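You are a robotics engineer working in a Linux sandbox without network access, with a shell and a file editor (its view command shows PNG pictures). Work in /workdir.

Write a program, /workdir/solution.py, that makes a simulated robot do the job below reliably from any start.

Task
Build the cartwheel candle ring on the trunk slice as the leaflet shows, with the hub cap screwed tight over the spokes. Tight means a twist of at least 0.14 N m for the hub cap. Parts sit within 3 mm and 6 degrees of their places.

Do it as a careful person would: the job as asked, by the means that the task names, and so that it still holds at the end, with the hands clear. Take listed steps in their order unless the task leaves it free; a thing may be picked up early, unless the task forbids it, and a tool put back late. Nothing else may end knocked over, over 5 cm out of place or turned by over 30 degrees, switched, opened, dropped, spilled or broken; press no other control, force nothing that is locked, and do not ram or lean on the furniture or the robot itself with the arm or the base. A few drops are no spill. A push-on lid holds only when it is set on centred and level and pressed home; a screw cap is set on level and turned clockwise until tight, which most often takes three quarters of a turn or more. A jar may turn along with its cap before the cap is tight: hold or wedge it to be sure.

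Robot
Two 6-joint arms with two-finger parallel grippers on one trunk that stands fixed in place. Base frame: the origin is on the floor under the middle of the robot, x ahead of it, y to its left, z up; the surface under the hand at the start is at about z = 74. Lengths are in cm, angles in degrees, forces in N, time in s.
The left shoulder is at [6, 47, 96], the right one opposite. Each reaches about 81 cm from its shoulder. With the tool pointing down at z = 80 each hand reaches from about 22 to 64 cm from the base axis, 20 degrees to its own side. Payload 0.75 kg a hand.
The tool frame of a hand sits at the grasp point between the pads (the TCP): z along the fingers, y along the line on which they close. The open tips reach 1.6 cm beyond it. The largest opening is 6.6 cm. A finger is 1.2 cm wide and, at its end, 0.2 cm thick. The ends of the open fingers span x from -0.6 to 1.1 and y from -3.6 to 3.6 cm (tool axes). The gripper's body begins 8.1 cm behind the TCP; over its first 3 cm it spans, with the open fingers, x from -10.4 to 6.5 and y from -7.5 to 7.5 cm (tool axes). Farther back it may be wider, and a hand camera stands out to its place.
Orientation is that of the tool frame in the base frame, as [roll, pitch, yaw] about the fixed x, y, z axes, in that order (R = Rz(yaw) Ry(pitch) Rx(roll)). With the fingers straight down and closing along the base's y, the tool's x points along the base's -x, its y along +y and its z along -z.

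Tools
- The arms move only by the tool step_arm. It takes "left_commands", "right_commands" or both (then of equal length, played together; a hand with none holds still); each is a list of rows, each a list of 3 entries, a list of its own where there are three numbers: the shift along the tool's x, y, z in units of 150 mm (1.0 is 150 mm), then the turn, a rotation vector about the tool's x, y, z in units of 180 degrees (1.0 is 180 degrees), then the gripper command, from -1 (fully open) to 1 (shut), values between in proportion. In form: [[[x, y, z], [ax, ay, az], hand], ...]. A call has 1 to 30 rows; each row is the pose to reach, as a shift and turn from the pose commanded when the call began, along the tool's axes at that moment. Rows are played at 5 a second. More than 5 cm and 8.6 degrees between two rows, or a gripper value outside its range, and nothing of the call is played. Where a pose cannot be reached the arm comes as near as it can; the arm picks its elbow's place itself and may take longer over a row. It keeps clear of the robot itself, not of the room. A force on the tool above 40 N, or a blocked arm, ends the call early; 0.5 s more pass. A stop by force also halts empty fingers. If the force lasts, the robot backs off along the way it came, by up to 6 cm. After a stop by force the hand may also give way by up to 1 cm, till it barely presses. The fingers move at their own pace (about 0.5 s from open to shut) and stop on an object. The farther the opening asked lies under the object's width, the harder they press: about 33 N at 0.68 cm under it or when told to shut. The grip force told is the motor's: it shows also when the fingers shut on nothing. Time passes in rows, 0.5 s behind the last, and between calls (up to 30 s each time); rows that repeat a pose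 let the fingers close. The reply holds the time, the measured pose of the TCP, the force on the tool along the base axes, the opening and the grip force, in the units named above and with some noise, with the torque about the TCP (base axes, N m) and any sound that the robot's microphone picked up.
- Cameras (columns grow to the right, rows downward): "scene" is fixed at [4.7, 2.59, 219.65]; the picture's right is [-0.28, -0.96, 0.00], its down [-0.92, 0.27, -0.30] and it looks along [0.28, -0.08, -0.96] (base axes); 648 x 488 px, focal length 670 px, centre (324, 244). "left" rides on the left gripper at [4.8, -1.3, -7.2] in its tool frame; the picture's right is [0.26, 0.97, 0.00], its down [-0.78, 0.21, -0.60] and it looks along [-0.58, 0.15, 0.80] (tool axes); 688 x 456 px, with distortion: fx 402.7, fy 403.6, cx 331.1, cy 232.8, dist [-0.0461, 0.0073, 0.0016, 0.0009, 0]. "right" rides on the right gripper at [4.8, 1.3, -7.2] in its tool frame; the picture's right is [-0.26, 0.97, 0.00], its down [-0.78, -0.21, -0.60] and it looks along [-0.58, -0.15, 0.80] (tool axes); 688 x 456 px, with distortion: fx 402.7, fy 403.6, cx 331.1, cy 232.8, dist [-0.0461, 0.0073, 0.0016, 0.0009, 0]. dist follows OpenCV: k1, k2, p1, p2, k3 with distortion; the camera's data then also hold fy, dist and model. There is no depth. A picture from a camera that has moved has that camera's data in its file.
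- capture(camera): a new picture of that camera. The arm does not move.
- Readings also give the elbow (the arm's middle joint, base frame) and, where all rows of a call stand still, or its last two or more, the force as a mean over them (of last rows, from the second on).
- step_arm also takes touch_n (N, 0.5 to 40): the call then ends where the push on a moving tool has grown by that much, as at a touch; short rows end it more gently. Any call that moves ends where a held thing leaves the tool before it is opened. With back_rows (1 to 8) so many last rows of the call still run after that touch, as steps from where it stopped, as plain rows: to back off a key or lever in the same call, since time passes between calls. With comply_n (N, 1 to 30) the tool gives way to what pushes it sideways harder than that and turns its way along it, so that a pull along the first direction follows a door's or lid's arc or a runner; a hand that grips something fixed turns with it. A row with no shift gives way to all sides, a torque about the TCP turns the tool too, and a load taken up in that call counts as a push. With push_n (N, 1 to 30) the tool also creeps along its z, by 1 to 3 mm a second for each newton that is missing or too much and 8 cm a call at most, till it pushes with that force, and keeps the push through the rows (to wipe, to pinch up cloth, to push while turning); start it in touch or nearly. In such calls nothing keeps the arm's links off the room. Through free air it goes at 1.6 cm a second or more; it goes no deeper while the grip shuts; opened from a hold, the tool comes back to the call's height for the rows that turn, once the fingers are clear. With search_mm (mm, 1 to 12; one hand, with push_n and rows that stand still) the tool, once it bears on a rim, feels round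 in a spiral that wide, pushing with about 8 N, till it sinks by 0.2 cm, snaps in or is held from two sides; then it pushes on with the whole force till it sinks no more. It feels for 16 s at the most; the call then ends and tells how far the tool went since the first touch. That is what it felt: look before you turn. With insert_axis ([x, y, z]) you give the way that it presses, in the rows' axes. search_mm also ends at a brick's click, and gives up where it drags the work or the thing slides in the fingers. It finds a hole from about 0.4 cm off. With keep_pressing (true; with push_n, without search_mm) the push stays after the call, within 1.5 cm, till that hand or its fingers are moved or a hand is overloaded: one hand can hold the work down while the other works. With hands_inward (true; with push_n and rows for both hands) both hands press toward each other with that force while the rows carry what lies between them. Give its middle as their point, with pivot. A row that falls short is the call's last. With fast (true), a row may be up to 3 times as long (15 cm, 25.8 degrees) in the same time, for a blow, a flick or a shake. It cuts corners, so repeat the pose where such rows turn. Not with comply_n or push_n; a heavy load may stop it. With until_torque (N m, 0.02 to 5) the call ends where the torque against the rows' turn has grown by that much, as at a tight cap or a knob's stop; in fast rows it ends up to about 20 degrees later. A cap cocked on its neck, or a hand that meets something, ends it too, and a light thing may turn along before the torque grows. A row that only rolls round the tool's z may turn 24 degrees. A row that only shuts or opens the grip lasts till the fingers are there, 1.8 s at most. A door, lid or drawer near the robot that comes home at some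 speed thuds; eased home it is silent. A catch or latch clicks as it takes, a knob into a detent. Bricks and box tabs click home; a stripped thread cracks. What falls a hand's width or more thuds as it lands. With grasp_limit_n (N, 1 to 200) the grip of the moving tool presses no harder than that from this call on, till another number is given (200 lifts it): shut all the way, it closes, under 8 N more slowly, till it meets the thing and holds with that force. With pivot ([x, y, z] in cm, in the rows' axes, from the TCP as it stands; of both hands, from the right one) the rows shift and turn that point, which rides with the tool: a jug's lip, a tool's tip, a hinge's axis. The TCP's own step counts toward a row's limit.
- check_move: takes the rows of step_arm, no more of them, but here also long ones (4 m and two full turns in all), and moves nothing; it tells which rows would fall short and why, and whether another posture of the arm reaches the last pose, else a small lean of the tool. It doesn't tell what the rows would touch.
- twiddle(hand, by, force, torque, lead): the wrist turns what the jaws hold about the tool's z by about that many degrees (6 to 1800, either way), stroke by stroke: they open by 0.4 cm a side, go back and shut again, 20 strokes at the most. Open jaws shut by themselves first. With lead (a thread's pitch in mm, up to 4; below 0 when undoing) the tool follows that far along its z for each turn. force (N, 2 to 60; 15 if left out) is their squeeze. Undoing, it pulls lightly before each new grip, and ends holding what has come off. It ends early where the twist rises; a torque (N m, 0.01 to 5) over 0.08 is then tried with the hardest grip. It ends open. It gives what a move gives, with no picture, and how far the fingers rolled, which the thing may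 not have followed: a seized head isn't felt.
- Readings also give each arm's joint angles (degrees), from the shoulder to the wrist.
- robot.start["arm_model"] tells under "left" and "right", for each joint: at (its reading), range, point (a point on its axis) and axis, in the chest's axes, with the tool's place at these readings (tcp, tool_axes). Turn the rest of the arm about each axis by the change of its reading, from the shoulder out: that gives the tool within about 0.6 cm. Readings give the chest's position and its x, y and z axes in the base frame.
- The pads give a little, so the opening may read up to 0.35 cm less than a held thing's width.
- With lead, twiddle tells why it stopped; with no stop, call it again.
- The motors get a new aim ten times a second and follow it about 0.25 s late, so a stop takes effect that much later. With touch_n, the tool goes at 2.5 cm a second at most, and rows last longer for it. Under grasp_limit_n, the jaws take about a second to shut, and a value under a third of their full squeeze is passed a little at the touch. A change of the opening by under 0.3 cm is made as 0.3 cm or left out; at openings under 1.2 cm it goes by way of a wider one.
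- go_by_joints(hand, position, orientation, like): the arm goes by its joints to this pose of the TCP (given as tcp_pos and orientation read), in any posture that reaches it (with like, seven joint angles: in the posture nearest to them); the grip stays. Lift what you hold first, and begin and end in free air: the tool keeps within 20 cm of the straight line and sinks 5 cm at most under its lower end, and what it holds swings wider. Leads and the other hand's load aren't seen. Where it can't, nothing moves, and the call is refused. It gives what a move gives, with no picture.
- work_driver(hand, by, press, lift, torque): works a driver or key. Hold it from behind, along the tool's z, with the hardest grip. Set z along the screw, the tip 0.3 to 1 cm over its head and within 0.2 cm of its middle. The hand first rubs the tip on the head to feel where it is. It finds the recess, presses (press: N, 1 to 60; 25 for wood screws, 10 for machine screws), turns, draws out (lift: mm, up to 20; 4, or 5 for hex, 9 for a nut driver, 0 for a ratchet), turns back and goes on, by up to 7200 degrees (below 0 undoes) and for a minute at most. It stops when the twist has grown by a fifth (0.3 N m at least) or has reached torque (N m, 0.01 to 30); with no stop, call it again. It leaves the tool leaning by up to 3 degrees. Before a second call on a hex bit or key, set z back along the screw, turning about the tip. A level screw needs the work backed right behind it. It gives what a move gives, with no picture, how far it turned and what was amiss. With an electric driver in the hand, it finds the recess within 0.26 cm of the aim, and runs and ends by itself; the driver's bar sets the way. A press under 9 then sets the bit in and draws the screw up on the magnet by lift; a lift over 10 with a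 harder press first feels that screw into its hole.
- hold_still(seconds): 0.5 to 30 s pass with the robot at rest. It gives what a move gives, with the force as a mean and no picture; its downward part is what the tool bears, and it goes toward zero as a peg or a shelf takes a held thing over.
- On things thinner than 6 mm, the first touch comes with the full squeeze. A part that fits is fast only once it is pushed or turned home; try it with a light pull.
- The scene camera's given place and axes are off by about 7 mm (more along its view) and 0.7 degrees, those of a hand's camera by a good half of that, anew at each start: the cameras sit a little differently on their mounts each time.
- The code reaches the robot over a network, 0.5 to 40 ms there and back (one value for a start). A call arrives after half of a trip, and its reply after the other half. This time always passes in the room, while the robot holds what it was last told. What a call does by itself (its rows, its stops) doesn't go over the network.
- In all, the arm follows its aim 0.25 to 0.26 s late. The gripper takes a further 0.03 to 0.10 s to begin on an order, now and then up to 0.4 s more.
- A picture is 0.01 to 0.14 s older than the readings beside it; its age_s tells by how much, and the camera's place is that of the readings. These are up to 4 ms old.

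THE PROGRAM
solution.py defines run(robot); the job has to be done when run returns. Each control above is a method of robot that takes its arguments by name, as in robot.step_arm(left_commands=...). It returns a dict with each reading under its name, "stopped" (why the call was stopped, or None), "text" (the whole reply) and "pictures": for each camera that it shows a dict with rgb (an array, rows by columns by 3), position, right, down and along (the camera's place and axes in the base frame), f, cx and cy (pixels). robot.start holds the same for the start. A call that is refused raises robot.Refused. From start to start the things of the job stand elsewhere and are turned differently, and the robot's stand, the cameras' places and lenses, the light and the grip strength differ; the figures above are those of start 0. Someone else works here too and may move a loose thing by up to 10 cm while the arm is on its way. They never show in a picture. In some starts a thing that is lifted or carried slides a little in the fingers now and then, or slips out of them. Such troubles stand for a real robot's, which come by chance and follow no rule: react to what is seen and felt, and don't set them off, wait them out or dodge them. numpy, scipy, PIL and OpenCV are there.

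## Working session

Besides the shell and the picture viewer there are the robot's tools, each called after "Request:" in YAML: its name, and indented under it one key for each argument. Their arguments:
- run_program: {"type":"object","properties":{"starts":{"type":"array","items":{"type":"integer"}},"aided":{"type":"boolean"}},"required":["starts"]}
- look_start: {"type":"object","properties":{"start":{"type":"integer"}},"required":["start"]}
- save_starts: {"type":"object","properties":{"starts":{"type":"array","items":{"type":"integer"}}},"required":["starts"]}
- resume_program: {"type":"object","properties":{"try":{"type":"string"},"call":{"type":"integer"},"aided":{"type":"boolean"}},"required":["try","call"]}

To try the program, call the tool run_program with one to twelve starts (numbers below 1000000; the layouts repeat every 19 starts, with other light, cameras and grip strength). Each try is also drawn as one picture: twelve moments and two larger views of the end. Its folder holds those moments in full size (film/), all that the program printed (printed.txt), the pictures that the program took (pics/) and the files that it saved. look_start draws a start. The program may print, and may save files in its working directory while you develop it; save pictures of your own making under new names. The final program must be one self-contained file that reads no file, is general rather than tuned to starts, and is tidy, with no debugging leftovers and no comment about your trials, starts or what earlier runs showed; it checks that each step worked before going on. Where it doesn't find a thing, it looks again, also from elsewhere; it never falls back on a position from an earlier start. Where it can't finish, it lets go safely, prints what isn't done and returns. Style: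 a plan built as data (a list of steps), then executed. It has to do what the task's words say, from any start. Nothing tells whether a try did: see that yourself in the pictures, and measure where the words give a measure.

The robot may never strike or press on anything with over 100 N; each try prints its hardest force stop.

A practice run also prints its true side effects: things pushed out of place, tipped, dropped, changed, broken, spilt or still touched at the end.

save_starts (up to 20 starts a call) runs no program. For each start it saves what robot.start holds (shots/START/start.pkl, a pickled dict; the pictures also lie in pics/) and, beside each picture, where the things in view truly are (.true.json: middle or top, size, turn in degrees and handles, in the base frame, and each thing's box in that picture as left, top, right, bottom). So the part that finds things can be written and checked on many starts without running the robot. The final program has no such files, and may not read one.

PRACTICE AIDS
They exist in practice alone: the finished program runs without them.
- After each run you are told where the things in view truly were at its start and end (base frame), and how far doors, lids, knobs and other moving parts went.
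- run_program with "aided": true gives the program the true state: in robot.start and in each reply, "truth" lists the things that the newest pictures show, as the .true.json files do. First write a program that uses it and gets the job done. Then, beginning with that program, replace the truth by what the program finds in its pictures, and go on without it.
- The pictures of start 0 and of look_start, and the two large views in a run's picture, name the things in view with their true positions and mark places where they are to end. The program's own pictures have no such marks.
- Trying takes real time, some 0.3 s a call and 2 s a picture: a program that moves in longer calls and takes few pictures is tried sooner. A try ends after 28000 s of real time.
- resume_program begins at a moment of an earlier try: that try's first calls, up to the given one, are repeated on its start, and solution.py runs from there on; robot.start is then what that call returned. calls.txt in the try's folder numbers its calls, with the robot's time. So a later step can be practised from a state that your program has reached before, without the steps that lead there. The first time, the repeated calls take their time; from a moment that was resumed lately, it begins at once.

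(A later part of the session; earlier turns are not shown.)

View /workdir/tmp/a.png

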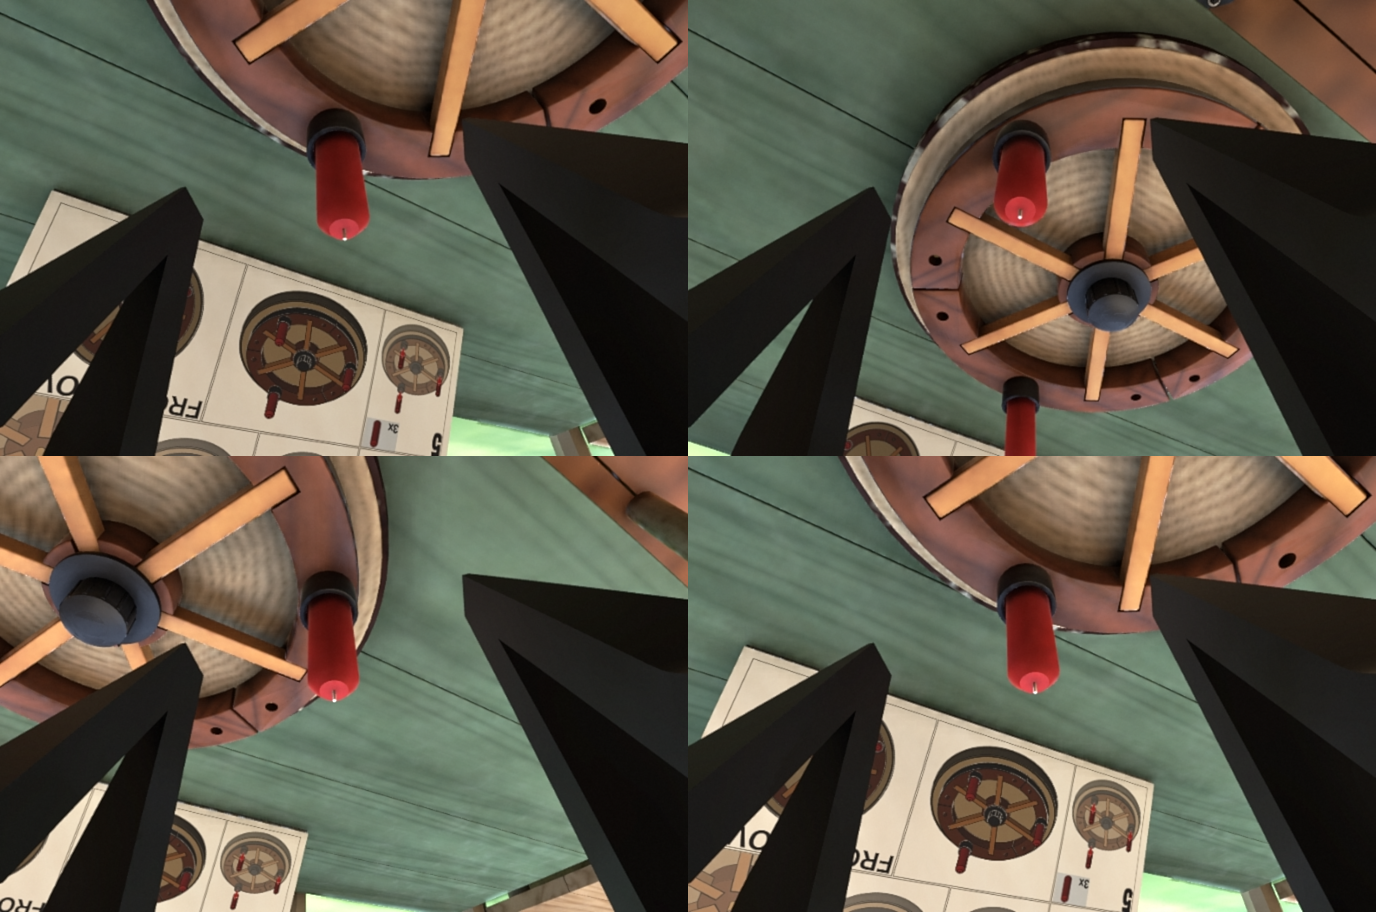

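View /workdir/tmp/b.png

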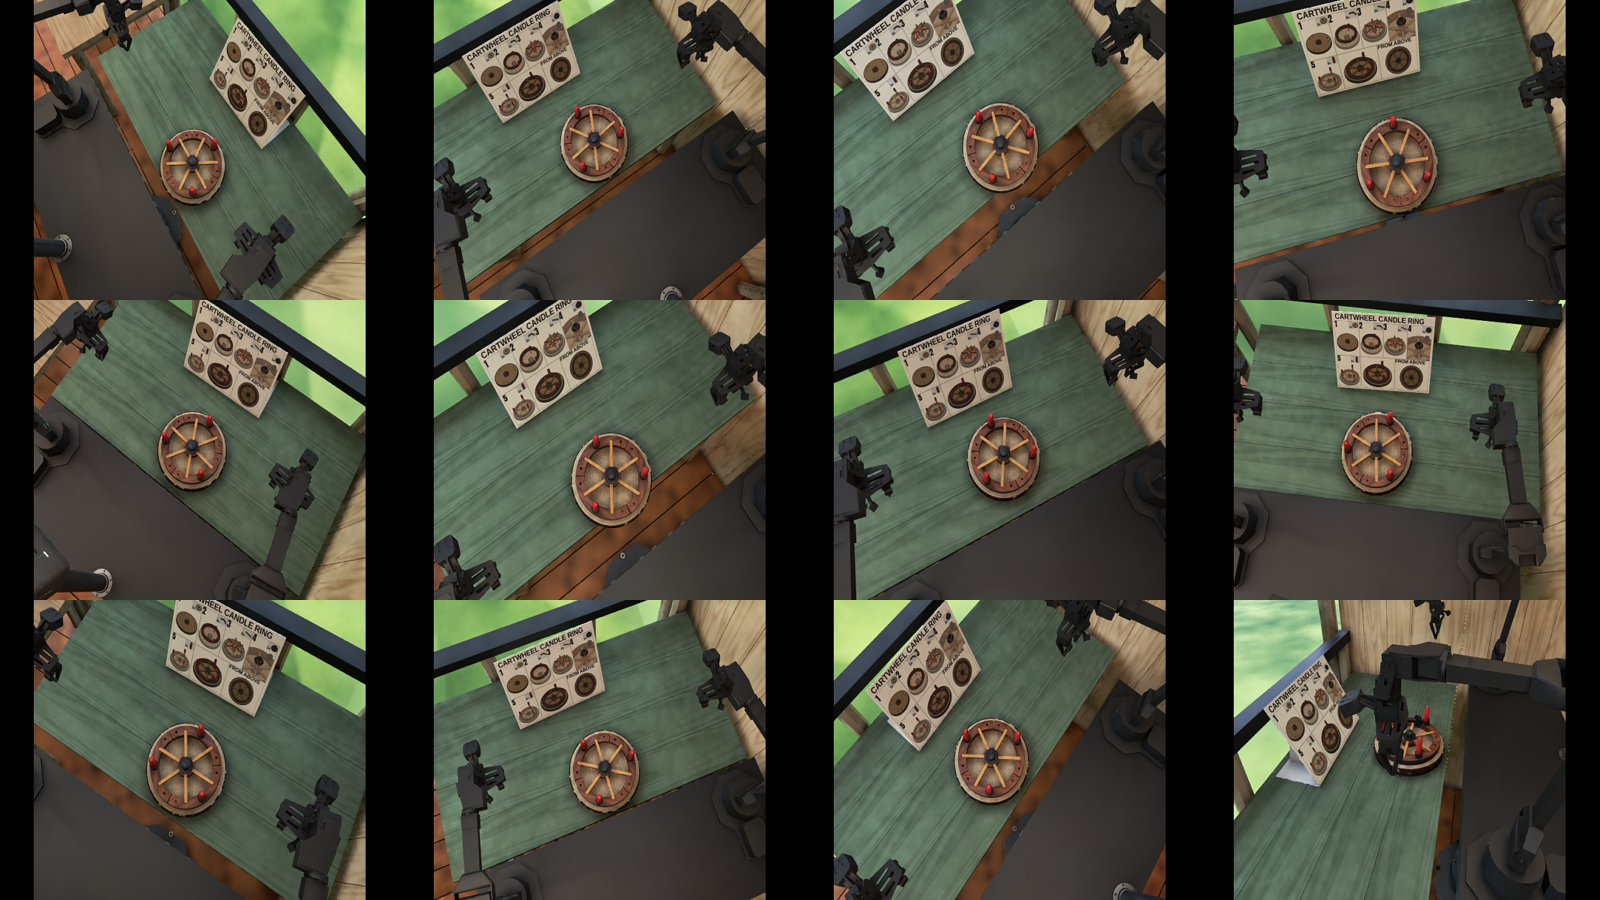

